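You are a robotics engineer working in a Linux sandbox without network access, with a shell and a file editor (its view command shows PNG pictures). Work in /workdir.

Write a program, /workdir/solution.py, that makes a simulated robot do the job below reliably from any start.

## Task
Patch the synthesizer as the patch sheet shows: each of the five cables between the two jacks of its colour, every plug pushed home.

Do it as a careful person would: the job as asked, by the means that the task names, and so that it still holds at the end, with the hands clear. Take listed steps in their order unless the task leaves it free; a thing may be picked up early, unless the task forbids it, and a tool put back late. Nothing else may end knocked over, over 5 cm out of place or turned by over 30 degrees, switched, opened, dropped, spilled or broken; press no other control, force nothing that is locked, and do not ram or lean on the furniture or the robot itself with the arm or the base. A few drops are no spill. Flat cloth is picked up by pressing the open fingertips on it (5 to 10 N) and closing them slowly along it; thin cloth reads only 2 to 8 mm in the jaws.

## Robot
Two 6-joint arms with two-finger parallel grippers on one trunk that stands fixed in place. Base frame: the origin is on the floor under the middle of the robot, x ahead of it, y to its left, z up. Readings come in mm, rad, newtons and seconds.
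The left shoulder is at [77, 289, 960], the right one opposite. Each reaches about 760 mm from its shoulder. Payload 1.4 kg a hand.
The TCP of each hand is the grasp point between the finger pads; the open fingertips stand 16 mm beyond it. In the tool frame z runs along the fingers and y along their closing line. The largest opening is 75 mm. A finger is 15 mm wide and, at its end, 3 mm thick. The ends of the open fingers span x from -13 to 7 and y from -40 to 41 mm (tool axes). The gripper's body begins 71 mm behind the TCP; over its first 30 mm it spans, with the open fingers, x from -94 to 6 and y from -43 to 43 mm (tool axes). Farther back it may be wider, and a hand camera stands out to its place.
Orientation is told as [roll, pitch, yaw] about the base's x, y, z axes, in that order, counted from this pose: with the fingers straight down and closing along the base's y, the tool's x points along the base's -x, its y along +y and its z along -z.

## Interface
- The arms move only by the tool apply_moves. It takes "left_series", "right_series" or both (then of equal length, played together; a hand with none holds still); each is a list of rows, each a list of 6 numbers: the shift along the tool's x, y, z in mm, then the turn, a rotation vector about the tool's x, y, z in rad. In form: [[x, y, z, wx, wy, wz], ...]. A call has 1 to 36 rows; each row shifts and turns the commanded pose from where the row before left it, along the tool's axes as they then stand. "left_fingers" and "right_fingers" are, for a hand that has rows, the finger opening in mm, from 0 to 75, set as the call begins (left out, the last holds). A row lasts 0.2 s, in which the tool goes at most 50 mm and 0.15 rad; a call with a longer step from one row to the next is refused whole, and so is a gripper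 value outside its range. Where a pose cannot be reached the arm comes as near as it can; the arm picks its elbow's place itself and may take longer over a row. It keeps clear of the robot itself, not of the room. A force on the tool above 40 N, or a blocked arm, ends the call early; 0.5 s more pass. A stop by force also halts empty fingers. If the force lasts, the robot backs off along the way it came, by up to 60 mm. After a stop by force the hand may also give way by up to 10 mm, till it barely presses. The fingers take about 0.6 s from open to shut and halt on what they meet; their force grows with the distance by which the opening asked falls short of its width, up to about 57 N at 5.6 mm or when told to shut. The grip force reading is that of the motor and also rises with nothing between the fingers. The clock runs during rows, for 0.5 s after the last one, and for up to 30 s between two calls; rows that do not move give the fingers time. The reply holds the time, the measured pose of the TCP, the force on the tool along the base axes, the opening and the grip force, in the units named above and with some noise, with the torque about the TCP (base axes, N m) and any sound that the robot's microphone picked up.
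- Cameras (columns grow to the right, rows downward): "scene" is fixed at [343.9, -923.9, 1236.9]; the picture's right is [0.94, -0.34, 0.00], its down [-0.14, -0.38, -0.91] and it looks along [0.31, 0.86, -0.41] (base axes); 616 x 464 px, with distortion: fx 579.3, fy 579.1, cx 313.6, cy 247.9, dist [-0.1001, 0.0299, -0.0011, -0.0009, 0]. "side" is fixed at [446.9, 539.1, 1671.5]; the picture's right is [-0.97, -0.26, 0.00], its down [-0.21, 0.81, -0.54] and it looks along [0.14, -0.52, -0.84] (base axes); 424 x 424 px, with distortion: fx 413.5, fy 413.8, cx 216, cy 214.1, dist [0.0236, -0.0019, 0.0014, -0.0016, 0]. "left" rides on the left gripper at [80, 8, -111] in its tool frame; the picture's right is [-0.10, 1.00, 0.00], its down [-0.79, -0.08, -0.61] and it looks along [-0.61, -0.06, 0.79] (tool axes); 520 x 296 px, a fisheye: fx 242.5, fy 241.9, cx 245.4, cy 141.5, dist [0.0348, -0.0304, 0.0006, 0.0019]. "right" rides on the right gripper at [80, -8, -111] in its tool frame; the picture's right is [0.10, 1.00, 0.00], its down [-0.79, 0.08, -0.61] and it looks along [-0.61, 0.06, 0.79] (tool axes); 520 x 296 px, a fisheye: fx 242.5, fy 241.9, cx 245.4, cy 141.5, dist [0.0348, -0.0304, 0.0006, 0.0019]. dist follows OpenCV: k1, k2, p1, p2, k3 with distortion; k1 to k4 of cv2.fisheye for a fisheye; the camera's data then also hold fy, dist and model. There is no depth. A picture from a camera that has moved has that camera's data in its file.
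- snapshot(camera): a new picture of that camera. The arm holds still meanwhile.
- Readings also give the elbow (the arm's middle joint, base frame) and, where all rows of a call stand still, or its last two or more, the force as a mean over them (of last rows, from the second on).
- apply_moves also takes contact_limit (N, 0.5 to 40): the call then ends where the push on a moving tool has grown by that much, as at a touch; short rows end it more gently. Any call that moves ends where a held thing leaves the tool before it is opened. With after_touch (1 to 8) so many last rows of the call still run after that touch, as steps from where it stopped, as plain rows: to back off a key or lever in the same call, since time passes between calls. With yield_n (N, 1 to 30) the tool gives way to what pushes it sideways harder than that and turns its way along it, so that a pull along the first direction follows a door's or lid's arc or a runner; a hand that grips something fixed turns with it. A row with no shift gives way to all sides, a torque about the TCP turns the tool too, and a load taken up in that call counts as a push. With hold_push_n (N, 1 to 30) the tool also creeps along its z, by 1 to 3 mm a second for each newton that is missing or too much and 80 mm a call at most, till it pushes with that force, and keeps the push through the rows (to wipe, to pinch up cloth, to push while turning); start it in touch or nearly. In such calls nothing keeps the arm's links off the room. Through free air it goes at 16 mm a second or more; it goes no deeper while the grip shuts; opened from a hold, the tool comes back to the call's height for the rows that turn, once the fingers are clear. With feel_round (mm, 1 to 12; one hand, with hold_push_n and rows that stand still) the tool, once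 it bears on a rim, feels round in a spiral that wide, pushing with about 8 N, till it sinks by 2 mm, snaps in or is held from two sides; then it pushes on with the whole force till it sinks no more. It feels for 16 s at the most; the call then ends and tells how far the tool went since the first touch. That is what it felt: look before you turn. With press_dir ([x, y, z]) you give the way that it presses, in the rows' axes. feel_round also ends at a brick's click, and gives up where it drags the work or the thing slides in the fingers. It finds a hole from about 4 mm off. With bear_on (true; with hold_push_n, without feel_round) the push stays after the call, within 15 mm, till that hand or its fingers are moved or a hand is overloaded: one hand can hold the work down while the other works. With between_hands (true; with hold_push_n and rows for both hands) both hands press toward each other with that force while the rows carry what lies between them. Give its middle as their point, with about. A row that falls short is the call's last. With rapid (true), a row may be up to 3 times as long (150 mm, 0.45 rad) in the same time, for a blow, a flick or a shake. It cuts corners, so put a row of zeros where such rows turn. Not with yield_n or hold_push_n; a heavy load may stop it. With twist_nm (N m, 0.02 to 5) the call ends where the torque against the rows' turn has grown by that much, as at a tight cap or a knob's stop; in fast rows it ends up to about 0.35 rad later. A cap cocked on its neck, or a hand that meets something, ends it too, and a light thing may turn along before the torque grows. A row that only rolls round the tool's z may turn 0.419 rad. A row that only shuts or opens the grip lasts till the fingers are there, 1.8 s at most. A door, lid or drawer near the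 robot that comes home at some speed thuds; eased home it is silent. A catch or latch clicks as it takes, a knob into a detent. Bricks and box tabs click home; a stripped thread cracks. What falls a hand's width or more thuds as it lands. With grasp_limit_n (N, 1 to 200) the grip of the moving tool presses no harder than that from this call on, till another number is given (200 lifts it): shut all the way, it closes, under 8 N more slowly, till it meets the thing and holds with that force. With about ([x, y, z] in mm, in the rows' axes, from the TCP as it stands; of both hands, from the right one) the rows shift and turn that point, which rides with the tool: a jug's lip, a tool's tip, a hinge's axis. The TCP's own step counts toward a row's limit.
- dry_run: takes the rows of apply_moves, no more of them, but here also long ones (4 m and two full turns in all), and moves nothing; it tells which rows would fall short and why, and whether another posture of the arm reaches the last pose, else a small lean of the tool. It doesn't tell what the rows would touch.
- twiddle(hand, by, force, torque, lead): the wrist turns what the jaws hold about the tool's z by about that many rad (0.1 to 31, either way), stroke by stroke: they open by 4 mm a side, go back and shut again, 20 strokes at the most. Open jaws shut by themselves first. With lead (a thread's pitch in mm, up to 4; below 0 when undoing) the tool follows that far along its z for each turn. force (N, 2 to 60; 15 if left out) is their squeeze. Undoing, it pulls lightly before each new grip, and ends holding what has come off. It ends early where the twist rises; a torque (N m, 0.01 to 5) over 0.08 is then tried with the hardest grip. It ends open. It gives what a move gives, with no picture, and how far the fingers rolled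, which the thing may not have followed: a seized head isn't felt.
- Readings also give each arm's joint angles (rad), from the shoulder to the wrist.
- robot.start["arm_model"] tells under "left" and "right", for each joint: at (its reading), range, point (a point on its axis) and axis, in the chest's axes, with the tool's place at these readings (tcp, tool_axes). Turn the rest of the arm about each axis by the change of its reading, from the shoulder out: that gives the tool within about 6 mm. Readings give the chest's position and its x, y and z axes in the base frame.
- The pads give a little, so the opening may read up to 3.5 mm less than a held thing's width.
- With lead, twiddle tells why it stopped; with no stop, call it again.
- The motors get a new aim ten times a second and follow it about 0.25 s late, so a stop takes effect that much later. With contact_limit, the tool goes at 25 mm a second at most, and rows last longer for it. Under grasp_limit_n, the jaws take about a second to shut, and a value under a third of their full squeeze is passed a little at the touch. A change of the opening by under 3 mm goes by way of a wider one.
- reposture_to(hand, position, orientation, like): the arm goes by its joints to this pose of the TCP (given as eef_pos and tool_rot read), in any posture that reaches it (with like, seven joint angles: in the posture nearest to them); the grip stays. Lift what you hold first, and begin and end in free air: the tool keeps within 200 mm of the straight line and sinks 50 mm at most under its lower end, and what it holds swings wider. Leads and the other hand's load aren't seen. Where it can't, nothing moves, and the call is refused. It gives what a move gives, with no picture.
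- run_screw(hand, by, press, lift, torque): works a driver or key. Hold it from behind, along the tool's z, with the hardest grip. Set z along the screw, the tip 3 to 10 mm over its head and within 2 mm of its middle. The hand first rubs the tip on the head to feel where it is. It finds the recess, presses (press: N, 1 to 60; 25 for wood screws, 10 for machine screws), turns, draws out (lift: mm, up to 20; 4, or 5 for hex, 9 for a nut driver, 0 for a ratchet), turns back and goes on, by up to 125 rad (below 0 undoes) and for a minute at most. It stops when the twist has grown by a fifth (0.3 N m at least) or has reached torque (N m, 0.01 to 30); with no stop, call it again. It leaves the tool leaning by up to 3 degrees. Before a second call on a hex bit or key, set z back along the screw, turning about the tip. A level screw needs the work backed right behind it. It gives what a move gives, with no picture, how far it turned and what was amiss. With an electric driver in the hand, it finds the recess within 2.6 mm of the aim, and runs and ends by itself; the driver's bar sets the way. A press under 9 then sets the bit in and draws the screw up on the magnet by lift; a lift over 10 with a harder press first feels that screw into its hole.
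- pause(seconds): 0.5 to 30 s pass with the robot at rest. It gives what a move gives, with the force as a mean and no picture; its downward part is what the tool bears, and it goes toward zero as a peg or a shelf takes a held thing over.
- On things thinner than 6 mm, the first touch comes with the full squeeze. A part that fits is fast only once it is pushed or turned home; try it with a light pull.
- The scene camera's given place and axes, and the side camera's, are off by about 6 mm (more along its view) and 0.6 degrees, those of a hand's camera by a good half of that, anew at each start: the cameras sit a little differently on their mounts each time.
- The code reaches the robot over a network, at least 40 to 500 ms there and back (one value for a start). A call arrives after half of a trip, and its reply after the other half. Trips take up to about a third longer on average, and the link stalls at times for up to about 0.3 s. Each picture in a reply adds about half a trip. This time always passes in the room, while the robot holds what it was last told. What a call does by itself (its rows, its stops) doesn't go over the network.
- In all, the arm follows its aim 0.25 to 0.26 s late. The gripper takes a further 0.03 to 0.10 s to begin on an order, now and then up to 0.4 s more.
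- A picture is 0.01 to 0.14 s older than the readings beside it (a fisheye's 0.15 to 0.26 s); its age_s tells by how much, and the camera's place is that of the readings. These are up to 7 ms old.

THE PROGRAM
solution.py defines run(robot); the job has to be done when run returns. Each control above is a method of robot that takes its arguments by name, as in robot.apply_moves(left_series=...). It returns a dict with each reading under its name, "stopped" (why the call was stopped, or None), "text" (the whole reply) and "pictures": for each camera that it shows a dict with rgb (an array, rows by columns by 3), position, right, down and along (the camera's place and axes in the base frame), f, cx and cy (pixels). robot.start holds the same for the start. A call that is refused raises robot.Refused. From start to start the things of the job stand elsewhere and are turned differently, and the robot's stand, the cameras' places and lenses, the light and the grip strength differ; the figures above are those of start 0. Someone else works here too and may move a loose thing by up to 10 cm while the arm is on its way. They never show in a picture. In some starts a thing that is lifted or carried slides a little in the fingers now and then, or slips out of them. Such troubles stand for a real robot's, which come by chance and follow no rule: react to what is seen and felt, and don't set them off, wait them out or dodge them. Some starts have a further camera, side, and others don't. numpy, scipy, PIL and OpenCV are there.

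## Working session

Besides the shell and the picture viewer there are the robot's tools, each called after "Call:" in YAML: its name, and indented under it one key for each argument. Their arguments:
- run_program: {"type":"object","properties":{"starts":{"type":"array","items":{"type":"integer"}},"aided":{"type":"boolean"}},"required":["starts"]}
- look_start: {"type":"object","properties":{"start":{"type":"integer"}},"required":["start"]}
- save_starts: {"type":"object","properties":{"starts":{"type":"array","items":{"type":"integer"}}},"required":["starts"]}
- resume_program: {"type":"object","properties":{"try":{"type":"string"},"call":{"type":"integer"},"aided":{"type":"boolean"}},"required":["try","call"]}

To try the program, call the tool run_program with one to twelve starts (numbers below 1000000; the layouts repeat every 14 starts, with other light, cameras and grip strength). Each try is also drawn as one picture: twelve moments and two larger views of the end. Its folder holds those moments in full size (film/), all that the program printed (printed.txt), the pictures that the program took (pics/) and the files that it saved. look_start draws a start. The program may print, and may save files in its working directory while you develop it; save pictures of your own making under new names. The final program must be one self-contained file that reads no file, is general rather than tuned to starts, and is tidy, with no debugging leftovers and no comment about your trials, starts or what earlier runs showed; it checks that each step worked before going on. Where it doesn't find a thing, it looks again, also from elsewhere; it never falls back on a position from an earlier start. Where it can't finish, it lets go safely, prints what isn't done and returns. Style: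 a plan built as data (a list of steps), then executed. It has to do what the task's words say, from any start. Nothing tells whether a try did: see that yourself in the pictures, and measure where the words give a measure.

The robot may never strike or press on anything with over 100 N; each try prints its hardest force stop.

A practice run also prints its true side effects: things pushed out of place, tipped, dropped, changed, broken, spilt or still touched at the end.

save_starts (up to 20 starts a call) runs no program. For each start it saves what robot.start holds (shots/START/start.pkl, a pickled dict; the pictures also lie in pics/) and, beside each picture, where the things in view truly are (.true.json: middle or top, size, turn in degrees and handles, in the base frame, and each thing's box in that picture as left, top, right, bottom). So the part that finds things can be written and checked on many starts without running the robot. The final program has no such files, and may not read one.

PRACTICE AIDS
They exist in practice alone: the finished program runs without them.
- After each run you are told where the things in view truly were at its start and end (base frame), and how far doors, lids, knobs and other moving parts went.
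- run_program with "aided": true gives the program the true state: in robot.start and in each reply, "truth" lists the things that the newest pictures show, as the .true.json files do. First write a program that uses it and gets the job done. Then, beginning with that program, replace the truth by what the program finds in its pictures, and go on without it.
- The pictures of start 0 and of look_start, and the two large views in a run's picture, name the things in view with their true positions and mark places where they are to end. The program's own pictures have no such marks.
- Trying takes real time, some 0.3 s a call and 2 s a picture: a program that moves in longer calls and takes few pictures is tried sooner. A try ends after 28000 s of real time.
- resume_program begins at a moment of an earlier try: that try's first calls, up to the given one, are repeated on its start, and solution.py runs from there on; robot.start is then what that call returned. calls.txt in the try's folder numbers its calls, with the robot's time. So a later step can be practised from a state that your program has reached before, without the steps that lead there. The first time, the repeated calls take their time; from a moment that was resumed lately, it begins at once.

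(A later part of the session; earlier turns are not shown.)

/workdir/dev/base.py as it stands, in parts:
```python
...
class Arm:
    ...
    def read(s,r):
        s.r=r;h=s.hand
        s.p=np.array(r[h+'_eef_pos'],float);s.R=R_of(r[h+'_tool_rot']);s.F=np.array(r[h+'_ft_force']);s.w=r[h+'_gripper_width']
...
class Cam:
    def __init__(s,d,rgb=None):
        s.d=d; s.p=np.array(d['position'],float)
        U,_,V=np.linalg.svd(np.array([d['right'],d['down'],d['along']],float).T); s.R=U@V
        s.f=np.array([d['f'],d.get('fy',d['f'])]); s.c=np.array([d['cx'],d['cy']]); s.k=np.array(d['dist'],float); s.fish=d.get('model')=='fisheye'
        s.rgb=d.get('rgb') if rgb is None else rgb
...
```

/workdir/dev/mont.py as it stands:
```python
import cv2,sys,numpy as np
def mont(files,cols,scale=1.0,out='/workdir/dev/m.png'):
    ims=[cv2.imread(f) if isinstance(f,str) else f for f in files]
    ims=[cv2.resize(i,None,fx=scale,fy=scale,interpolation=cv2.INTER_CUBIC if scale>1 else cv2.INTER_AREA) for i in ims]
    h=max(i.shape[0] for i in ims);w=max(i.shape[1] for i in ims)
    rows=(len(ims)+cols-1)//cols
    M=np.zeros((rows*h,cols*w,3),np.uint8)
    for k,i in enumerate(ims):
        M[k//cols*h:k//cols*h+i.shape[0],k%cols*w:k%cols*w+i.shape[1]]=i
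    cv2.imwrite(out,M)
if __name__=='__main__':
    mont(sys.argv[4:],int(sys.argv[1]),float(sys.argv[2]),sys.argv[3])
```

View /workdir/dev/m.png

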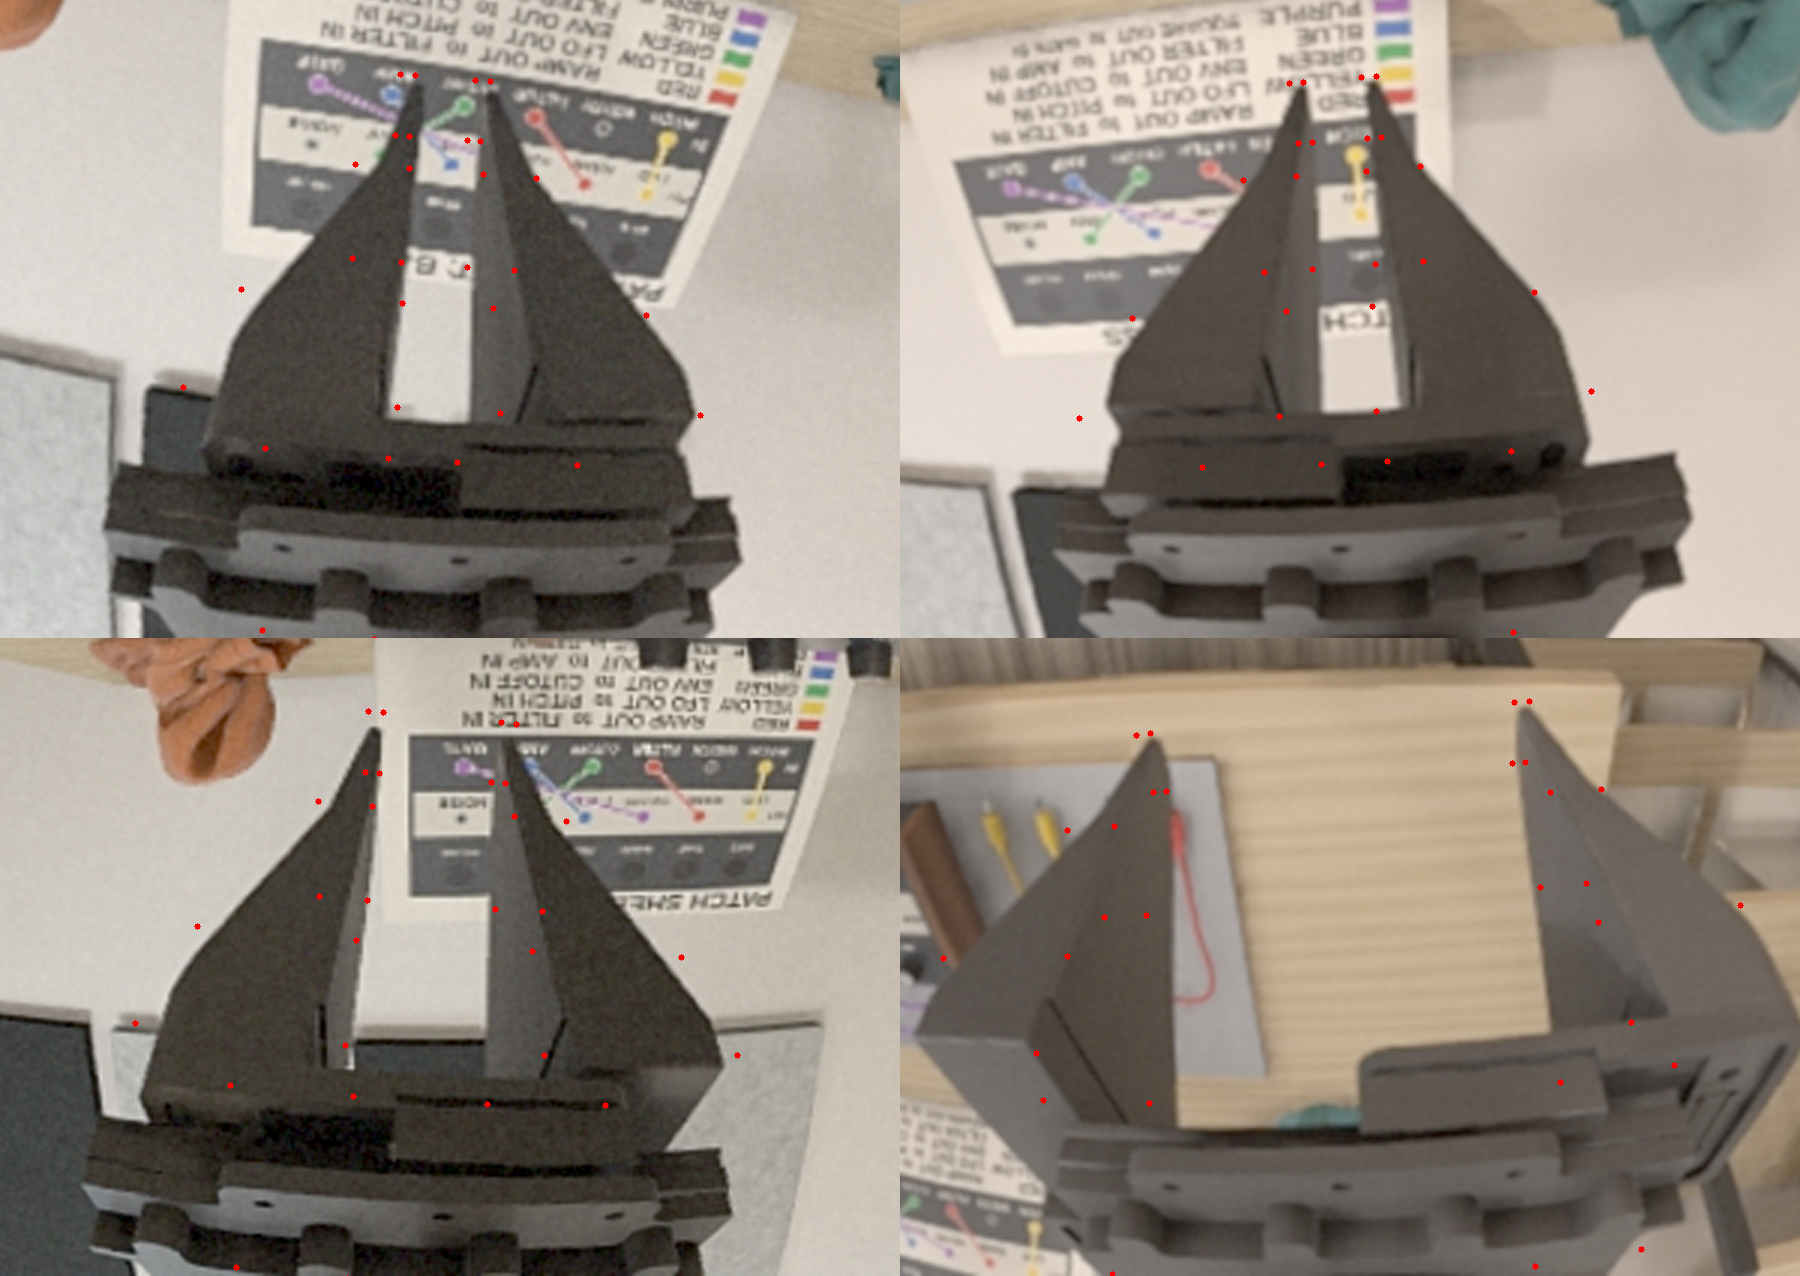

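```bash
mkdir -p /workdir/src; cd /workdir/src; cat > a_geo.py <<'E'
"""Patch the synthesizer as its patch sheet shows.

Lengths are mm and angles rad, unless a name or comment says degrees. The panel frame has its origin on the
panel in the middle of the OUT row; x points to the knobs, y to the left, z up.
"""
import itertools

import cv2
import numpy as np
from scipy import ndimage
from scipy.optimize import least_squares
from scipy.spatial.transform import Rotation

HANDS = ("left", "right")
UP = np.array([0., 0., 1.])
DOWN_POSE = np.diag([-1., 1., -1.])
rad = np.radians


class Trouble(Exception):
    """A step did not work."""


# ---------------------------------------------------------------- geometry

def unit(v):
    v = np.asarray(v, float)
    return v / np.maximum(np.linalg.norm(v, axis=-1, keepdims=True), 1e-12)


def norm(v):
    return np.linalg.norm(v, axis=-1)


def rot(v):
    angle = np.sqrt(v[0] ** 2 + v[1] ** 2 + v[2] ** 2)
    if angle < 1e-12:
        return np.eye(3)
    k = np.array([[0, -v[2], v[1]], [v[2], 0, -v[0]], [-v[1], v[0], 0]]) / angle
    return np.eye(3) + np.sin(angle) * k + (1 - np.cos(angle)) * k @ k


def rotvec(R):
    return Rotation.from_matrix(R).as_rotvec()


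def wrap(angle):
    return (angle + np.pi) % (2 * np.pi) - np.pi


def heading(angle):
    return np.array([np.cos(angle), np.sin(angle), 0.])


def azimuth(v):
    return np.arctan2(v[1], v[0])


class Pose:
    """A rigid transform."""

    def __init__(self, p=(0, 0, 0), R=None):
        self.p = np.array(p, float)
        self.R = np.eye(3) if R is None else R

    def __matmul__(self, other):
        if isinstance(other, Pose):
            return Pose(self.p + self.R @ other.p, self.R @ other.R)
        return np.asarray(other, float) @ self.R.T + self.p

    def inv(self):
        return Pose(-self.p @ self.R, self.R.T)

    def shifted(self, by):
        return Pose(self.p + by, self.R)

    def nudged(self, d):
        """Shifted by d[:3] and turned about its own origin by d[3:], both in the parent's axes."""
        return Pose(self.p + d[:3], rot(d[3:]) @ self.R)

    def minus(self, other):
        return np.r_[self.p - other.p, rotvec(self.R @ other.R.T)]


def tool_axes(yaw, tilt):
    """Fingers closing level, turned to the heading yaw and tilted from straight down toward it."""
    return rot([0, 0, yaw]) @ rot([0, -tilt, 0]) @ DOWN_POSE


# ---------------------------------------------------------------- arm kinematics

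SHOULDER = {"left": np.array([60., 300., 960.]), "right": np.array([60., -300., 960.])}
JOINT_RANGE = np.array([[-2.58, 2.58], [-1.535, 2.059], [0.035, 3.054],
                        [-1.535, 1.535], [-1.535, 1.535], [-2.059, 2.059]])
UPPER_ARM, FOREARM, WRIST_LINK, WRIST_TO_TCP = 264., np.array([-60., 0., 245.]), 74., np.array([44., 0., 166.3])


def forward(hand, q):
    """The tool's pose, and the places of shoulder, elbow, wrist pitch joint and wrist centre."""
    A = rot([0, 0, q[0]])
    points = [SHOULDER[hand] + A @ [20, 0, 0]]
    for angle, link in zip(q[1:4], ([0, 0, UPPER_ARM], FOREARM, [0, 0, WRIST_LINK])):
        A = A @ rot([0, angle, 0])
        points.append(points[-1] + A @ link)
    A = A @ rot([-q[4], 0, 0]) @ rot([0, 0, q[5]])
    return Pose(points[-1] + A @ WRIST_TO_TCP, A), np.array(points)


def inverse(hand, pose):
    """Joint angles for a pose (None if too far) and the reach that is left over."""
    wrist = pose.p - pose.R @ WRIST_TO_TCP - SHOULDER[hand]
    swing = azimuth(wrist)
    out, side, z = heading(swing), heading(swing + np.pi / 2), pose.R[:, 2]
    link = unit(z - side * (z @ side))
    joint = wrist - WRIST_LINK * link
    r, h = joint @ out - 20, joint[2]
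    span, a, b = np.hypot(r, h), UPPER_ARM, norm(FOREARM)
    if not 60 < span < a + b:
        return None, a + b - span
    lift = np.arctan2(r, h) - np.arccos((a * a + span * span - b * b) / (2 * a * span))
    elbow = np.pi - np.arccos((a * a + b * b - span * span) / (2 * a * b)) + np.arctan2(-FOREARM[0], FOREARM[2])
    x0 = np.cross(side, link)
    roll = np.arctan2(pose.R[:, 0] @ np.cross(z, x0), pose.R[:, 0] @ x0)
    pitch = wrap(np.arctan2(link @ out, link[2]) - lift - elbow)
    return np.array([swing, lift, elbow, pitch, np.arcsin(np.clip(z @ side, -1, 1)), roll]), a + b - span


def within_range(q, margin):
    return q is not None and bool(np.all((q > JOINT_RANGE[:, 0] + margin) & (q < JOINT_RANGE[:, 1] - margin)))


# Sections of a finger: z, x from, x to, thickness (tool axes).
FINGER = ((16, -8, 7, 3), (-15, -15, 7, 9), (-45, -35, 7, 22), (-62, -94, 7, 26))


def finger_corners(side, opening):
    return np.array([[[x, side * (opening / 2 + y), z] for x in (x0, x1) for y in (0, thick)]
                     for z, x0, x1, thick in FINGER], float)

E
cat > b_cam.py <<'E'

# ---------------------------------------------------------------- cameras

class View:
    """A picture with its lens and its pose in the base frame (axes: right, down, along)."""

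    def __init__(self, name, data):
        self.name, self.rgb = name, np.ascontiguousarray(data["rgb"])
        u, _, vt = np.linalg.svd(np.array([data["right"], data["down"], data["along"]], float).T)
        self.given = self.pose = Pose(data["position"], u @ vt)
        self.f = np.array([data["f"], data.get("fy", data["f"])], float)
        self.c = np.array([data["cx"], data["cy"]], float)
        self.k = np.r_[np.array(data.get("dist", []), float), np.zeros(5)]
        self.fisheye = data.get("model") == "fisheye"
        self.size = np.array(self.rgb.shape[1::-1])
        self.clear = np.ones(self.rgb.shape[:2], np.uint8)
        if self.fisheye:
            pixels = np.stack(np.meshgrid(*map(np.arange, self.size)), -1)
            self.clear[norm((pixels - self.c) / self.f) > 1.07] = 0

    def lens(self, q):
        k = self.k
        if self.fisheye:
            r = np.hypot(q[..., 0], q[..., 1])
            t = np.arctan2(r, q[..., 2])
            s = np.minimum(t * t, 2.)
            scale = t * (1 + s * (k[0] + s * (k[1] + s * (k[2] + s * k[3])))) / np.maximum(r, 1e-9)
            return q[..., :2] * scale[..., None] * self.f + self.c
        depth = np.maximum(q[..., 2], 1e-3)
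        x, y = q[..., 0] / depth, q[..., 1] / depth
        s = np.minimum(x * x + y * y, 1.2)
        m = 1 + s * (k[0] + s * (k[1] + s * k[4]))
        return np.stack([x * m + 2 * k[2] * x * y + k[3] * (s + 2 * x * x),
                         y * m + k[2] * (s + 2 * y * y) + 2 * k[3] * x * y], -1) * self.f + self.c

    def project(self, points, pose=None):
        return self.lens((pose or self.pose).inv() @ points)

    def rays(self, pixels):
        pixels = np.asarray(pixels, float)
        n = (pixels - self.c) / self.f
        for _ in range(10):
            if self.fisheye:
                t = norm(n)[..., None]
                q = np.concatenate([n * np.sinc(t / np.pi), np.cos(t)], -1)
            else:
                q = np.concatenate([n, np.ones_like(n[..., :1])], -1)
            n = n + (pixels - self.lens(q)) / self.f
        return unit(q) @ self.pose.R.T

    def on_level(self, pixels, z):
        rays = self.rays(pixels)
        return self.pose.p + rays * ((z - self.pose.p[2]) / np.minimum(rays[..., 2], -1e-3))[..., None]

    def sample(self, image, pixels):
        """The image's values at these pixels, zero outside it."""
        shape = pixels.shape[:-1]
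        uv = np.clip(pixels, -99, 9999).astype(np.float32).reshape(-1, shape[-1], 2)
        return cv2.remap(image, uv[..., 0], uv[..., 1], cv2.INTER_LINEAR).reshape(shape + image.shape[2:])

    def hide(self, points, margin):
        """Mark what lies behind the hull of these points as not to be used."""
        local = self.pose.inv() @ np.reshape(points, (-1, 3))
        local = local[local[:, 2] > 0.15 * norm(local)]
        if len(local) > 2:
            hull = cv2.convexHull(np.round(np.clip(self.lens(local), -3000, 3000)).astype(np.int32))
            cv2.fillConvexPoly(self.clear, hull, 0)
            cv2.polylines(self.clear, [hull], True, 0, 2 * margin + 1)

    def hide_hand(self, tool, opening, margin):
        for side in (-1, 1):
            corners = finger_corners(side, opening)
            for i in range(len(corners) - 1):
                self.hide(tool @ corners[i:i + 2], margin)
        self.hide(tool @ list(itertools.product((-94, 7), (-64, 0, 64), (-60, -100))), margin)


def pose_jacobian(view, pose, points):
    """Pixels of the points and their derivatives by Pose.nudged."""
    pixels = view.project(points, pose)
    steps = np.diag([.01, .01, .01, 1e-5, 1e-5, 1e-5])
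    return pixels, np.stack([(view.project(points, pose.nudged(s)) - pixels) / s.sum() for s in steps], -1)


# ---------------------------------------------------------------- the synthesizer's panel

PITCH, COLUMNS, ROW_X = 48., 6, {"OUT": 0., "IN": -46.}
PANEL_HEIGHT = 50.
STRIP = (-25., 16., 156.)
FACE_X, FACE_Y, FACE_RES = (-72., 42.), (-162., 162.), 0.5


def jack_place(jack):
    row, column = jack
    return np.array([ROW_X[row], PITCH * ((COLUMNS - 1) / 2 - column), 0.])


def plane_grid(x_range, y_range, res, z=0.):
    x, y = np.meshgrid(np.arange(*x_range, res) + res / 2, np.arange(*y_range, res) + res / 2, indexing="ij")
    return np.stack([x, y, np.full_like(x, z)], -1)


def masked_correlation(image, seen, patch, least=0.5):
    """Normalised correlation of a patch with an image of which only some pixels count."""
    def slide(a, b):
        return cv2.matchTemplate(a.astype(np.float32), b.astype(np.float32), cv2.TM_CCORR)
    ones, patch = np.ones_like(patch), patch - patch.mean()
    image = (image - (image * seen).sum() / max(seen.sum(), 1)) * seen
    n = np.maximum(slide(seen, ones), 1)
    si, sp = slide(image, ones), slide(seen, patch)
    spread_i = np.maximum(slide(image * image, ones) - si * si / n, 0) + 1e-4 * n
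    spread_p = np.maximum(slide(seen, patch * patch) - sp * sp / n, 0) + 2e-3 * n
    score = (slide(image, patch) - si * sp / n) / np.sqrt(spread_i * spread_p)
    return np.where(n > least * patch.size, score, -1), n / patch.size


def peak(score):
    """The highest score with its place to a fraction of a cell; None if it lies on the border."""
    i, j = np.unravel_index(score.argmax(), score.shape)
    if not (0 < i < score.shape[0] - 1 and 0 < j < score.shape[1] - 1) or score[i - 1:i + 2, j - 1:j + 2].min() < -.9:
        return None
    s = score[i - 1:i + 2, j - 1:j + 2].astype(float)
    slope = np.array([s[2, 1] - s[0, 1], s[1, 2] - s[1, 0]]) / 2
    cross = (s[2, 2] + s[0, 0] - s[0, 2] - s[2, 0]) / 4
    curve = np.array([[s[2, 1] + s[0, 1] - 2 * s[1, 1], cross], [cross, s[1, 2] + s[1, 0] - 2 * s[1, 1]]])
    return s[1, 1], np.array([i, j]) + np.clip(-np.linalg.solve(curve - 1e-6 * np.eye(2), slope), -1, 1)


class Face:
    """The panel's printed face: drawn from its measures at first, then learnt from pictures."""

    def __init__(self):
        grid = plane_grid(FACE_X, FACE_Y, FACE_RES)
        x, y = grid[..., 0], grid[..., 1]
        self.look = np.where((x > STRIP[0]) & (x < STRIP[1]) & (abs(y) < STRIP[2]), .9, .2).astype(np.float32)
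        self.patches = []
        for row, column in itertools.product(ROW_X, range(COLUMNS)):
            jack = jack_place((row, column))
            r = norm(grid - jack)
            self.look[r < 5.2] = .58
            self.look[r < 2.1] = .05
            self.look[(abs(x - jack[0] + 14.5) < 3.5) & (abs(y - jack[1]) < 15)] = .55
            self.patches.append((jack + [6, 0, 0], 14, 14) if row == "OUT" else (jack, 9, 14))
        self.total, self.weight = 1e-3 * self.look, np.full_like(self.look, 1e-3)
        self.learnt = False

    @staticmethod
    def rectified(view, pose, margin, res):
        """The picture's brightness on the panel's plane, and where that is free of hands and cables."""
        grid = plane_grid((FACE_X[0] - margin, FACE_X[1] + margin), (FACE_Y[0] - margin, FACE_Y[1] + margin), res)
        pixels = view.project(grid, pose)
        free = view.clear * (cv2.dilate(view.cable_pixels(), np.ones((3, 3))) == 0)
        grey = view.rgb.astype(np.float32).mean(-1) / 255
        return view.sample(grey, pixels), (view.sample(free.astype(np.float32), pixels) > .99).astype(np.float32)

    def search(self, view, pose, margin, turns, scales):
        """The best match of the whole face when the camera is shifted, turned and scaled about the panel."""
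        res = 2.
        patch = cv2.resize(self.look, None, fx=FACE_RES / res, fy=FACE_RES / res, interpolation=cv2.INTER_AREA)
        best = (-1, pose)
        for turn, scale in itertools.product(turns, scales):
            tried = Pose(R=rot([0, 0, turn])) @ Pose(pose.p * scale, pose.R)
            score, share = masked_correlation(*self.rectified(view, tried, margin, res), patch, 0.4)
            score = score * share ** 0.25
            i, j = np.unravel_index(score.argmax(), score.shape)
            if score[i, j] > best[0]:
                best = (score[i, j], tried.shifted([margin - i * res, margin - j * res, 0]))
        return best

    def matches(self, view, pose, margin, res):
        """Points of the face and the pixels at which their surroundings are found."""
        grey, seen = self.rectified(view, pose, margin, res)
        look = cv2.resize(self.look, None, fx=FACE_RES / res, fy=FACE_RES / res, interpolation=cv2.INTER_AREA)
        look = cv2.GaussianBlur(look, (0, 0), 0.7 / res)
        m, points, found = round(2 * margin / res), [], []
        for centre, half_x, half_y in self.patches:
            i0, i1 = (round((centre[0] + s * half_x - FACE_X[0]) / res) for s in (-1, 1))
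            j0, j1 = (round((centre[1] + s * half_y - FACE_Y[0]) / res) for s in (-1, 1))
            window = np.s_[i0:i1 + m, j0:j1 + m]
            best = peak(masked_correlation(grey[window], seen[window], look[i0:i1, j0:j1], 0.6)[0])
            if best and best[0] > 0.6:
                points.append(centre)
                found.append(centre + np.r_[best[1] * res - margin, 0])
        return np.reshape(points, (-1, 3)), view.project(np.reshape(found, (-1, 3)), pose)

    def register(self, view, guess, spread, margins=(12, 6, 3, 3)):
        """The camera's pose in the panel frame, its information matrix and the points that agree; or None."""
        prior = np.diag(np.repeat(spread, 3) ** -2.)
        pose, rng = guess, np.random.default_rng(0)
        for margin in margins:
            points, found = self.matches(view, pose, margin, 1. if margin > 4 else FACE_RES)
            if len(points) < 4:
                return None
            pixels, J = pose_jacobian(view, pose, points)

            def step(weights):
                info = np.einsum("n,nki,nkj->ij", weights, J, J)
                pull = np.einsum("n,nki,nk->i", weights, J, found - pixels) - prior @ pose.minus(guess)
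                return np.linalg.solve(info + prior, pull), info

            def agreement(d, tolerance):
                return 1 / (1 + (norm(found - pixels - J @ d) / tolerance) ** 2) ** 2

            tolerance = max(0.9, margin / 4)
            trials = [step(10. * (rng.permutation(len(points)) < 3))[0] for _ in range(60)]
            d = max(trials, key=lambda t: agreement(t, tolerance).sum())
            for _ in range(5):
                d, info = step(10 * agreement(d, tolerance))
                pose = pose.nudged(d)
                pixels, J = pose_jacobian(view, pose, points)
                d = np.zeros(6)
        good = points[norm(found - pixels) < 0.9]
        return (pose, info, good) if len(good) >= max(5, 0.5 * len(points)) else None

    def learn(self, view, pose):
        """Take over the labels from a registered picture, the more the finer it shows them."""
        grey, seen = self.rectified(view, pose, 0, FACE_RES)
        grid = plane_grid(FACE_X, FACE_Y, FACE_RES)
        x = grid[..., 0]
        levels = []
        for rows in (((x > 8) & (x < 13)) | (abs(x + 7.5) < 1), (abs(x + 33) < 4) | (abs(x - 22) < 2)):
            counted = seen * rows * (abs(grid[..., 1]) < 150)
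            share = ndimage.gaussian_filter1d(counted.sum(0), 20) + 1e-6
            levels.append(ndimage.gaussian_filter1d((grey * counted).sum(0), 20) / share)
            seen = seen * (share > 2)
        light, dark = levels
        grey = .2 + .7 * (grey - dark) / np.maximum(light - dark, .05)
        weight = seen * (light - dark > .1) * (pose.p[2] / norm(grid - pose.p) ** 2 * 250) ** 4
        self.total, self.weight = self.total + weight * np.clip(grey, 0, 1.1), self.weight + weight
        self.look = (self.total / self.weight).astype(np.float32)
        if not self.learnt:
            self.learnt = True
            for column in range(COLUMNS):
                y = jack_place(("OUT", column))[1]
                self.patches += [(np.array([x, y + side * 11, 0]), half, 12)
                                 for x, half in ((-19, 11), (-61, 8)) for side in (-1, 1)]
                self.patches.append((np.array([24, y, 0]), 13, 20))
            self.patches += [(np.array([0, 146, 0]), 9, 14), (np.array([-46, 144, 0]), 8, 12),
                             (np.array([12, -150, 0]), 10, 10), (np.array([-22, -150, 0]), 10, 10)]

E
cd ../dev; cat > colours.py <<'E'
import cv2,numpy as np,json,glob
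import sys; sys.path.insert(0,'../src')
exec(open('../src/a_geo.py').read());exec(open('../src/b_cam.py').read())
import pickle
res={}
for s in range(14):
    d=pickle.load(open(f'../shots/{s}/start.pkl','rb'))
    for cam in ('scene','side','left','right'):
        im=d['pictures'][cam]['rgb'];hsv=cv2.cvtColor(im.astype(np.float32)/255,cv2.COLOR_RGB2HSV)
        for t in json.load(open(f'../shots/{s}/pics/000_{cam}.true.json'))['things']:
            if 'plug' in t['name'] and 'box' in t:
                l,tp,r,b=t['box'];x=hsv[tp:b+1,l:r+1].reshape(-1,3)
                k=np.argsort(-x[:,1]*x[:,2])[:max(3,len(x)//6)]
                h=(x[k,0]+30)%360-30
                res.setdefault(t['name'],[]).append([np.median(h),np.median(x[k,1]),np.median(x[k,2])])
np.set_printoptions(precision=2,suppress=True)
for k,v in res.items(): print(k,len(v),'\n',np.percentile(v,[0,5,50,95,100],axis=0).T)
E
python3 colours.py
```

```text
red patch plug 104 
 [[nan nan nan nan nan]
 [nan nan nan nan nan]
 [nan nan nan nan nan]]
green patch plug 104 
 [[nan nan nan nan nan]
 [nan nan nan nan nan]
 [nan nan nan nan nan]]
blue patch plug 105 
 [[nan nan nan nan nan]
 [nan nan nan nan nan]
 [nan nan nan nan nan]]
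purple patch plug 94 
 [[ 24.36 268.91 278.43 289.4  295.38]
 [  0.35   0.39   0.47   0.53   0.55]
 [  0.31   0.37   0.52   0.64   0.79]]
yellow patch plug 95 
 [[35.36 40.   43.82 47.59 48.75]
 [ 0.49  0.57  0.69  0.76  0.78]
 [ 0.34  0.44  0.61  0.76  0.9 ]]
numpy/_core/fromnumeric.py:3860: RuntimeWarning: Mean of empty slice.
  return _methods._mean(a, axis=axis, dtype=dtype,
numpy/_core/_methods.py:144: RuntimeWarning: invalid value encountered in divide
  ret = ret.dtype.type(ret / rcount)
```

```bash
cd /workdir/dev; sed -i "s/np.percentile(v/np.nanpercentile(v/" colours.py; python3 colours.py 2>/dev/null; python3 - <<'E'
import cv2,numpy as np,pickle
# hue histogram of saturated pixels, by camera
for s in (0,3,6,8):
    d=pickle.load(open(f'../shots/{s}/start.pkl','rb'))
    for cam in('scene','left'):
        hsv=cv2.cvtColor(d['pictures'][cam]['rgb'].astype(np.float32)/255,cv2.COLOR_RGB2HSV).reshape(-1,3)
        h=hsv[:,0]
        k=(h>25)&(h<50)&(hsv[:,2]>.4)&(hsv[:,1]>.3)
        print(s,cam,'wood hue/sat',np.percentile(h[k],[5,50,95]).round(),np.percentile(hsv[k,1],[50,95]).round(2))
E
```

```text
red patch plug 104 
 [[-1.51  0.    2.81  6.22 25.  ]
 [ 0.23  0.54  0.66  0.72  0.73]
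 [ 0.2   0.39  0.53  0.7   0.78]]
green patch plug 104 
 [[ 26.04  29.3  131.29 138.24 139.62]
 [  0.2    0.3    0.5    0.56   0.58]
 [  0.23   0.33   0.49   0.65   0.8 ]]
blue patch plug 105 
 [[ 34.29  36.   220.7  222.86 225.  ]
 [  0.06   0.28   0.61   0.67   0.69]
 [  0.25   0.31   0.62   0.75   0.8 ]]
purple patch plug 94 
 [[ 24.36 268.91 278.43 289.4  295.38]
 [  0.35   0.39   0.47   0.53   0.55]
 [  0.31   0.37   0.52   0.64   0.79]]
yellow patch plug 95 
 [[35.36 40.   43.82 47.59 48.75]
 [ 0.49  0.57  0.69  0.76  0.78]
 [ 0.34  0.44  0.61  0.76  0.9 ]]
0 scene wood hue/sat [32. 35. 39.] [0.37 0.42]
0 left wood hue/sat [35. 37. 40.] [0.38 0.44]
3 scene wood hue/sat [31. 34. 37.] [0.34 0.44]
3 left wood hue/sat [34. 37. 39.] [0.33 0.4 ]
6 scene wood hue/sat [32. 36. 37.] [0.36 0.45]
6 left wood hue/sat [32. 36. 39.] [0.35 0.42]
8 scene wood hue/sat [35. 38. 41.] [0.32 0.39]
8 left wood hue/sat [34. 36. 40.] [0.34 0.38]
```

```bash
cd /workdir/src; python3 - <<'E'
s=open('b_cam.py').read()
s=s.replace('''class View:
''','''# Hue and its tolerance (degrees), and the least saturation, of each cable.
COLOURS = {"red": (0, 10, .45), "yellow": (47, 9, .53), "green": (131, 26, .28),
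           "blue": (221, 16, .36), "purple": (281, 24, .28)}


class View:
''')
s=s.replace('''    def lens(self, q):''','''    def colour(self, name):
        """How clearly each pixel has this cable's colour, from 0 to 1."""
        if name not in self.colours:
            hue, tolerance, least = COLOURS[name]
            smooth = cv2.GaussianBlur(self.rgb.astype(np.float32) / 255, (0, 0), 0.6)
            h, s, v = cv2.split(cv2.cvtColor(smooth, cv2.COLOR_RGB2HSV))
            off = abs((h - hue + 180) % 360 - 180) / tolerance
            self.colours[name] = (np.clip(2.5 - 2 * off, 0, 1) * np.clip(.5 + (s - least) / .16, 0, 1)
                                  * np.clip(s * v / .04 - .7, 0, 1))
        return self.colours[name]

    def cable_pixels(self):
        return (sum(self.colour(name) for name in COLOURS) > .4).astype(np.uint8)

    def lens(self, q):''')
s=s.replace('''        self.clear = np.ones''','''        self.colours = {}
        self.clear = np.ones''')
open('b_cam.py','w').write(s)
E
cd ../dev; cat > lib.py <<'E'
import glob,pickle,time,sys,json
for _f in sorted(glob.glob('/workdir/src/[a-y]_*.py')): exec(compile(open(_f).read(),_f,'exec'))
from mont import mont
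np.set_printoptions(precision=2,suppress=True,linewidth=170)
def toolpose(s,h): return Pose(s[h+'_eef_pos'],Rotation.from_euler('xyz',s[h+'_tool_rot']).as_matrix()@DOWN_POSE)
E
cat > t8.py <<'E'
from lib import *
data={}
for st,O,yaw in ((0,[526,-5,794.],0),(2,[523,-50,794.],0.),(5,[522,-48,794.],1.4)):
    LOG=pickle.load(open(f'../runs/004_start{st}/log.pkl','rb'));P=Pose(O,rot([0,0,rad(yaw)]))
    ims=[];face=Face()
    for hand in('right','left'):
        V=[l for l in LOG if l['cam']==hand];D=None;out=[]
        for i in [1,0]+list(range(2,len(V))):
            l=V[i];v=View(hand,l['pic']);tp=toolpose(l['state'],hand);v.hide_hand(tp,l['state'][hand+'_gripper_width'],7)
            t0=time.time();g=P.inv()@v.given
            if D is None: sc,g=face.search(v,g,60,rad(np.arange(-12,13,3)),(.9,1,1.1));r=face.register(v,g,(15,.1),(16,10,6,3,3))
            else: g=g@D;r=face.register(v,g,(6,.04),(20,12,6,3,3))
            if r is None: print(st,hand,i,'fail');continue
            if len(r[2])>=10 and (i<2 or len(r[2])>30): face.learn(v,r[0])
            E=v.given.inv()@P@r[0]
            if D is None: D=E
            print(st,hand,i,len(r[2]),E.p,np.degrees(rotvec(E.R)),np.sqrt(np.diag(np.linalg.inv(r[1])))[:3],'%.2f'%(time.time()-t0))
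            out.append((i,v.given.p,v.given.R,(P@r[0]).p,(P@r[0]).R,r[1],l['state']))
        data[st,hand]=out
    ims.append((face.look[::-1,::-1,None]*[230,230,230]).astype(np.uint8));cv2.imwrite(f'face{st}.png',ims[-1])
pickle.dump(data,open('cal.pkl','wb'))
E
python3 t8.py | awk '$1!=0'; python3 mont.py 3 1 m.png face0.png face2.png face5.png
```

```text
2 right 1 12 [-3.98 -1.52 -0.68] [ 0.19  0.71 -3.94] [0.89 0.73 0.76] 0.48
2 right 0 38 [-3.33  1.66  0.19] [ 0.55  0.48 -3.55] [0.8  0.54 0.66] 0.40
2 right 2 31 [-5.    1.65  0.21] [ 0.8   0.77 -3.62] [0.69 0.27 0.54] 0.38
2 right 3 30 [-5.1  -1.5  -0.27] [ 0.59  0.63 -3.85] [0.49 0.32 0.37] 0.34
2 right 4 24 [-4.7  -4.21 -2.8 ] [-0.24  0.98 -4.11] [0.5  0.35 0.52] 0.34
2 right 5 19 [-4.41 -2.85 -2.04] [ 0.69  1.05 -3.54] [0.51 0.27 0.46] 0.36
2 right 6 13 [-4.93 -3.01 -4.2 ] [ 0.48  1.22 -3.67] [0.72 0.37 0.67] 0.36
2 right 7 16 [-8.37  0.94 -0.27] [ 1.    1.36 -2.82] [1.17 0.9  0.94] 0.36
2 right 8 22 [-10.33   0.46  -0.74] [ 1.04  1.96 -2.37] [1.06 0.35 0.61] 0.37
2 right 9 33 [-3.84 -3.94 -1.4 ] [-0.57  0.58 -3.9 ] [0.5  0.48 0.5 ] 0.39
2 right 10 35 [-2.91 -0.26  0.17] [ 0.17  0.87 -3.62] [0.47 0.24 0.56] 0.38
2 right 11 30 [-2.53  2.36  2.  ] [ 0.1   0.99 -3.56] [0.56 0.61 0.85] 0.34
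2 right 12 11 [-6.4  -1.85 -4.17] [ 0.47  1.08 -3.89] [1.04 0.52 0.98] 0.34
2 right 13 33 [-4.68 -1.9  -0.7 ] [ 0.95  1.09 -3.18] [0.39 0.19 0.39] 0.39
2 right 14 45 [-5.77 -1.21  0.12] [ 0.17  0.47 -3.77] [0.41 0.31 0.34] 0.39
2 left 1 42 [ 6.13 -2.96 -0.01] [6.15 4.22 0.92] [0.44 0.32 0.35] 0.68
2 left 0 37 [ 6.06  6.34 -3.32] [ 4.64  2.7  -1.38] [0.88 0.56 0.68] 0.40
2 left 2 13 [ 39.78 -14.58 -27.1 ] [ 5.09  2.64 -2.03] [2.04 0.7  2.39] 0.37
2 left 3 22 [2.54 1.82 6.54] [3.06 3.29 1.71] [0.51 0.39 0.48] 0.34
2 left 4 25 [ 3.22 -3.8  -2.12] [ 4.92  2.05 -1.17] [0.36 0.19 0.27] 0.36
2 left 5 15 [ 1.39 -6.48  0.31] [4.57 1.74 0.38] [0.54 0.37 0.57] 0.37
2 left 6 fail
2 left 7 fail
2 left 8 fail
2 left 9 fail
2 left 10 fail
2 left 11 10 [ 3.77 -9.08  1.06] [4.08 1.19 0.83] [0.75 0.47 0.77] 0.37
2 left 12 35 [ 1.55 -2.91 -5.3 ] [ 4.85  1.9  -3.27] [0.39 0.17 0.33] 0.40
2 left 13 41 [ 8.6  -7.28  3.01] [7.29 4.88 1.28] [0.4  0.3  0.34] 0.41
5 right 1 12 [6.1  1.72 9.78] [ 0.12 -2.38 -1.64] [0.85 0.68 0.68] 0.50
5 right 0 41 [4.09 4.73 9.64] [ 1.08 -2.51 -1.25] [0.74 0.52 0.6 ] 0.37
5 right 2 34 [5.11 6.23 9.62] [ 1.63 -2.16 -1.18] [0.58 0.26 0.45] 0.37
5 right 3 27 [5.45 1.28 9.23] [ 0.65 -2.29 -1.52] [0.51 0.32 0.36] 0.36
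5 right 4 17 [ 5.68 -2.11  7.99] [-1.08 -1.83 -1.65] [0.7  0.44 0.71] 0.37
5 right 5 13 [ 6.81 -0.24  7.79] [ 1.16 -1.81 -0.98] [0.71 0.37 0.63] 0.37
5 right 6 7 [ 5.05 -0.57  6.36] [ 0.71 -1.59 -1.08] [1.22 0.79 1.39] 0.37
5 right 7 17 [1.28 4.47 7.9 ] [ 2.28 -0.97  0.23] [1.05 0.77 0.87] 0.37
5 right 8 20 [-1.42  5.21  7.76] [2.57 0.53 1.15] [1.08 0.43 0.61] 0.37
5 right 9 27 [ 7.22 -0.88 10.4 ] [-1.41 -2.5  -1.49] [0.5  0.52 0.49] 0.36
5 right 10 27 [ 7.68  5.16 10.02] [ 0.71 -2.28 -1.37] [0.46 0.23 0.52] 0.34
5 right 11 23 [ 7.29  8.34 11.59] [ 0.89 -2.15 -1.14] [0.57 0.57 0.87] 0.35
5 right 12 fail
5 right 13 31 [5.54 1.51 8.82] [ 2.   -1.68 -0.33] [0.43 0.2  0.39] 0.39
5 right 14 45 [ 4.26  2.15 10.36] [ 0.12 -2.63 -1.46] [0.39 0.29 0.3 ] 0.40
5 left 1 43 [ 4.05 -2.45  8.22] [ 2.4   3.88 -1.83] [0.41 0.29 0.32] 0.68
5 left 0 38 [ 5.02 -0.57  6.77] [ 2.77  3.45 -2.79] [0.79 0.5  0.62] 0.37
5 left 2 32 [ 2.87 -2.21  4.82] [ 2.64  3.05 -3.24] [0.65 0.25 0.52] 0.35
5 left 3 16 [ 4.86 -4.96 12.06] [ 1.55  3.55 -0.73] [0.61 0.5  0.6 ] 0.37
5 left 4 20 [ 4.37 -8.75  3.8 ] [ 2.89  2.68 -2.15] [0.41 0.2  0.31] 0.41
5 left 5 13 [ 3.49 -9.26  4.12] [ 2.44  2.41 -1.22] [0.63 0.4  0.62] 0.42
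5 left 6 13 [ 1.58 -8.13  1.24] [ 1.86  1.97 -4.84] [1.35 0.75 1.05] 0.42
5 left 7 12 [-2.21 -9.93  1.09] [ 1.17  1.29 -5.44] [1.65 0.59 1.44] 0.42
5 left 8 28 [-2.27  2.78  9.95] [ 1.32  4.64 -1.81] [0.53 0.55 0.52] 0.42
5 left 9 24 [0.69 2.57 5.46] [ 2.41  3.1  -3.06] [0.45 0.31 0.57] 0.41
5 left 10 12 [44.37 -7.65 -1.93] [ 2.24  2.84 -3.59] [1.06 1.06 1.31] 0.40
5 left 11 fail
5 left 12 34 [ 2.1  -7.38  1.46] [ 2.89  2.67 -3.48] [0.36 0.16 0.32] 0.42
5 left 13 44 [ 6.44 -3.97  9.39] [ 2.96  4.29 -1.7 ] [0.39 0.28 0.31] 0.42
```

View /workdir/dev/m.png

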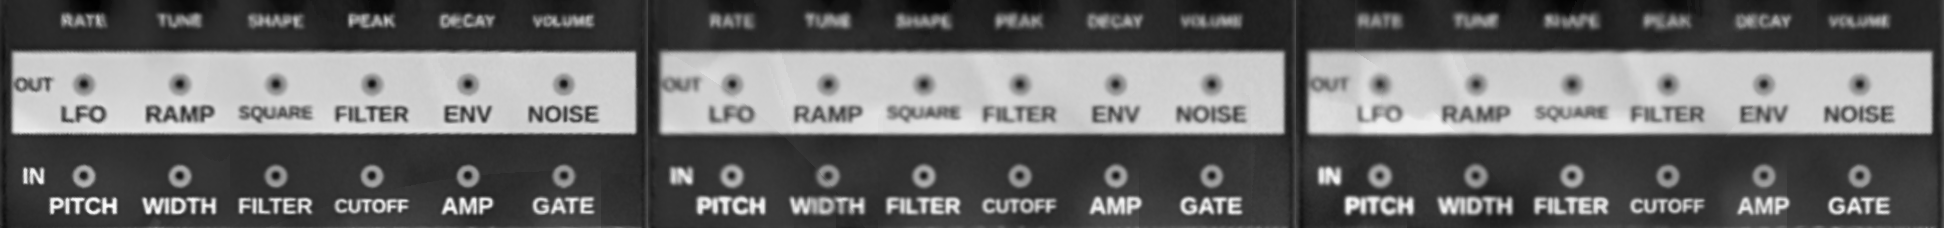

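```bash
cd /workdir/dev; cat > t9.py <<'E'
from lib import *
data=pickle.load(open('cal.pkl','rb'))
def torques(hand,q):
    tool,pts=forward(hand,q)
    m=[(0.8,(pts[0]+pts[1])/2),(0.8,(pts[1]+pts[2])/2),(0.5,pts[3]),(0.8,tool@[-44,0,-100])]
    n=heading(q[0]+np.pi/2);g=np.array([0,0,-9.81e-3])
    tq=lambda o,ax,ms:sum(np.cross(p-o,g*w)@ax for w,p in ms)
    ax5=-np.cross(n,unit(pts[3]-pts[2]))
    return np.array([0,tq(pts[0],n,m),tq(pts[1],n,m[1:]),tq(pts[2],n,m[2:]),tq(pts[3],ax5,m[3:]),0])
for flex in (0,1):
 for (st,hand),obs in data.items():
    obs=[o for o in obs if norm(o[3]-o[1])<28]
    Q=[inverse(hand,toolpose(o[6],hand))[0] for o in obs];TQ=[torques(hand,q) for q in Q]
    HE=[toolpose(o[6],hand).inv()@Pose(o[1],o[2]) for o in obs]
    sig=np.r_[[rad(2.5)]*6,[3]*3,[rad(.4)]*3,[1e-9+flex*0.01]*4,[1.,1,1,rad(.3)]]
    def err(x):
        out=[]
        for q,t,he,o in zip(Q,TQ,HE,obs):
            c=forward(hand,q+x[:6]+np.r_[0,x[12:16],0]*t)[0]@he.nudged(x[6:12])
            m=Pose(o[3],o[4]);m=Pose(rot([0,0,x[19]])@(m.p-[525,-50,0])+[525,-50,0]+x[16:19],rot([0,0,x[19]])@m.R)
            out.append(c.minus(m))
        return np.array(out)
    s=least_squares(lambda z:np.r_[(err(z*sig)/[1,1,1,.006,.006,.006]).ravel(),z],np.zeros(20),loss='soft_l1',f_scale=2)
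    x=s.x*sig;e=err(x)
    print(st,hand,len(obs),'dq',np.degrees(x[:6]),'he',x[6:9],'flex',np.degrees(x[12:16]),'rms',e[:,:3].std(0),np.degrees(e[:,3:].std(0)))
E
python3 t9.py
```

```text
0 right 14 dq [-1.15  0.85 -0.15  1.01  1.7   5.73] he [ 1.88 -0.   -1.98] flex [-0. -0. -0.  0.] rms [0.65 0.91 0.48] [0.14 0.25 0.22]
0 left 13 dq [-0.19 -0.85  1.68 -1.64 -0.06 -0.06] he [ 2.37  0.52 -4.12] flex [0. 0. 0. 0.] rms [0.77 1.45 1.74] [0.44 0.33 0.16]
2 right 15 dq [ 0.46  0.64  0.05  0.06 -1.08 -2.98] he [ 1.29 -0.8  -3.52] flex [-0.  0.  0.  0.] rms [0.6  1.22 0.63] [0.14 0.22 0.15]
2 left 8 dq [ 0.95  3.05 -3.78  5.98 -0.12 -2.87] he [-1.5  -0.06 -1.83] flex [ 0. -0. -0.  0.] rms [2.05 1.53 3.28] [0.75 1.02 0.11]
5 right 14 dq [ 0.78  1.01 -0.39  0.73 -2.47  1.33] he [-6.83  1.67  1.11] flex [-0. -0.  0. -0.] rms [0.59 1.23 0.7 ] [0.16 0.25 0.15]
5 left 12 dq [ 0.93  1.88 -1.38  2.41  0.09 -3.45] he [-2.16  3.84  1.53] flex [ 0. -0. -0. -0.] rms [0.71 1.3  0.72] [0.18 0.23 0.25]
0 right 14 dq [-1.16  1.01 -1.89  1.16  1.68  5.65] he [ 1.99 -0.04 -0.51] flex [-0.03  0.35  0.24  0.17] rms [0.57 0.86 0.47] [0.13 0.15 0.22]
0 left 13 dq [-0.21 -2.   -0.24 -1.54 -0.07 -0.08] he [ 2.44  0.67 -2.26] flex [ 0.1   0.44  0.14 -0.09] rms [0.77 1.36 1.62] [0.41 0.25 0.16]
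2 right 15 dq [ 0.48  0.27 -0.34  0.15 -1.12 -2.95] he [ 1.66 -0.81 -2.23] flex [0.03 0.05 0.49 0.04] rms [0.6  1.12 0.56] [0.14 0.13 0.15]
2 left 8 dq [ 1.15  2.    1.51  6.18 -0.13 -2.74] he [-1.01 -1.44 -3.01] flex [ 0.12 -1.09 -0.3   0.11] rms [2.1  1.4  3.07] [0.66 0.88 0.12]
5 right 14 dq [ 0.78  1.32 -0.83  0.83 -2.5   1.33] he [-6.53  1.67  2.29] flex [-0.04  0.04  0.44 -0.06] rms [0.61 1.19 0.62] [0.16 0.16 0.15]
5 left 12 dq [ 0.91  1.57 -2.43  2.47  0.09 -3.47] he [-2.13  3.91  2.53] flex [ 0.02  0.24  0.09 -0.03] rms [0.7  1.2  0.69] [0.19 0.2  0.25]
```

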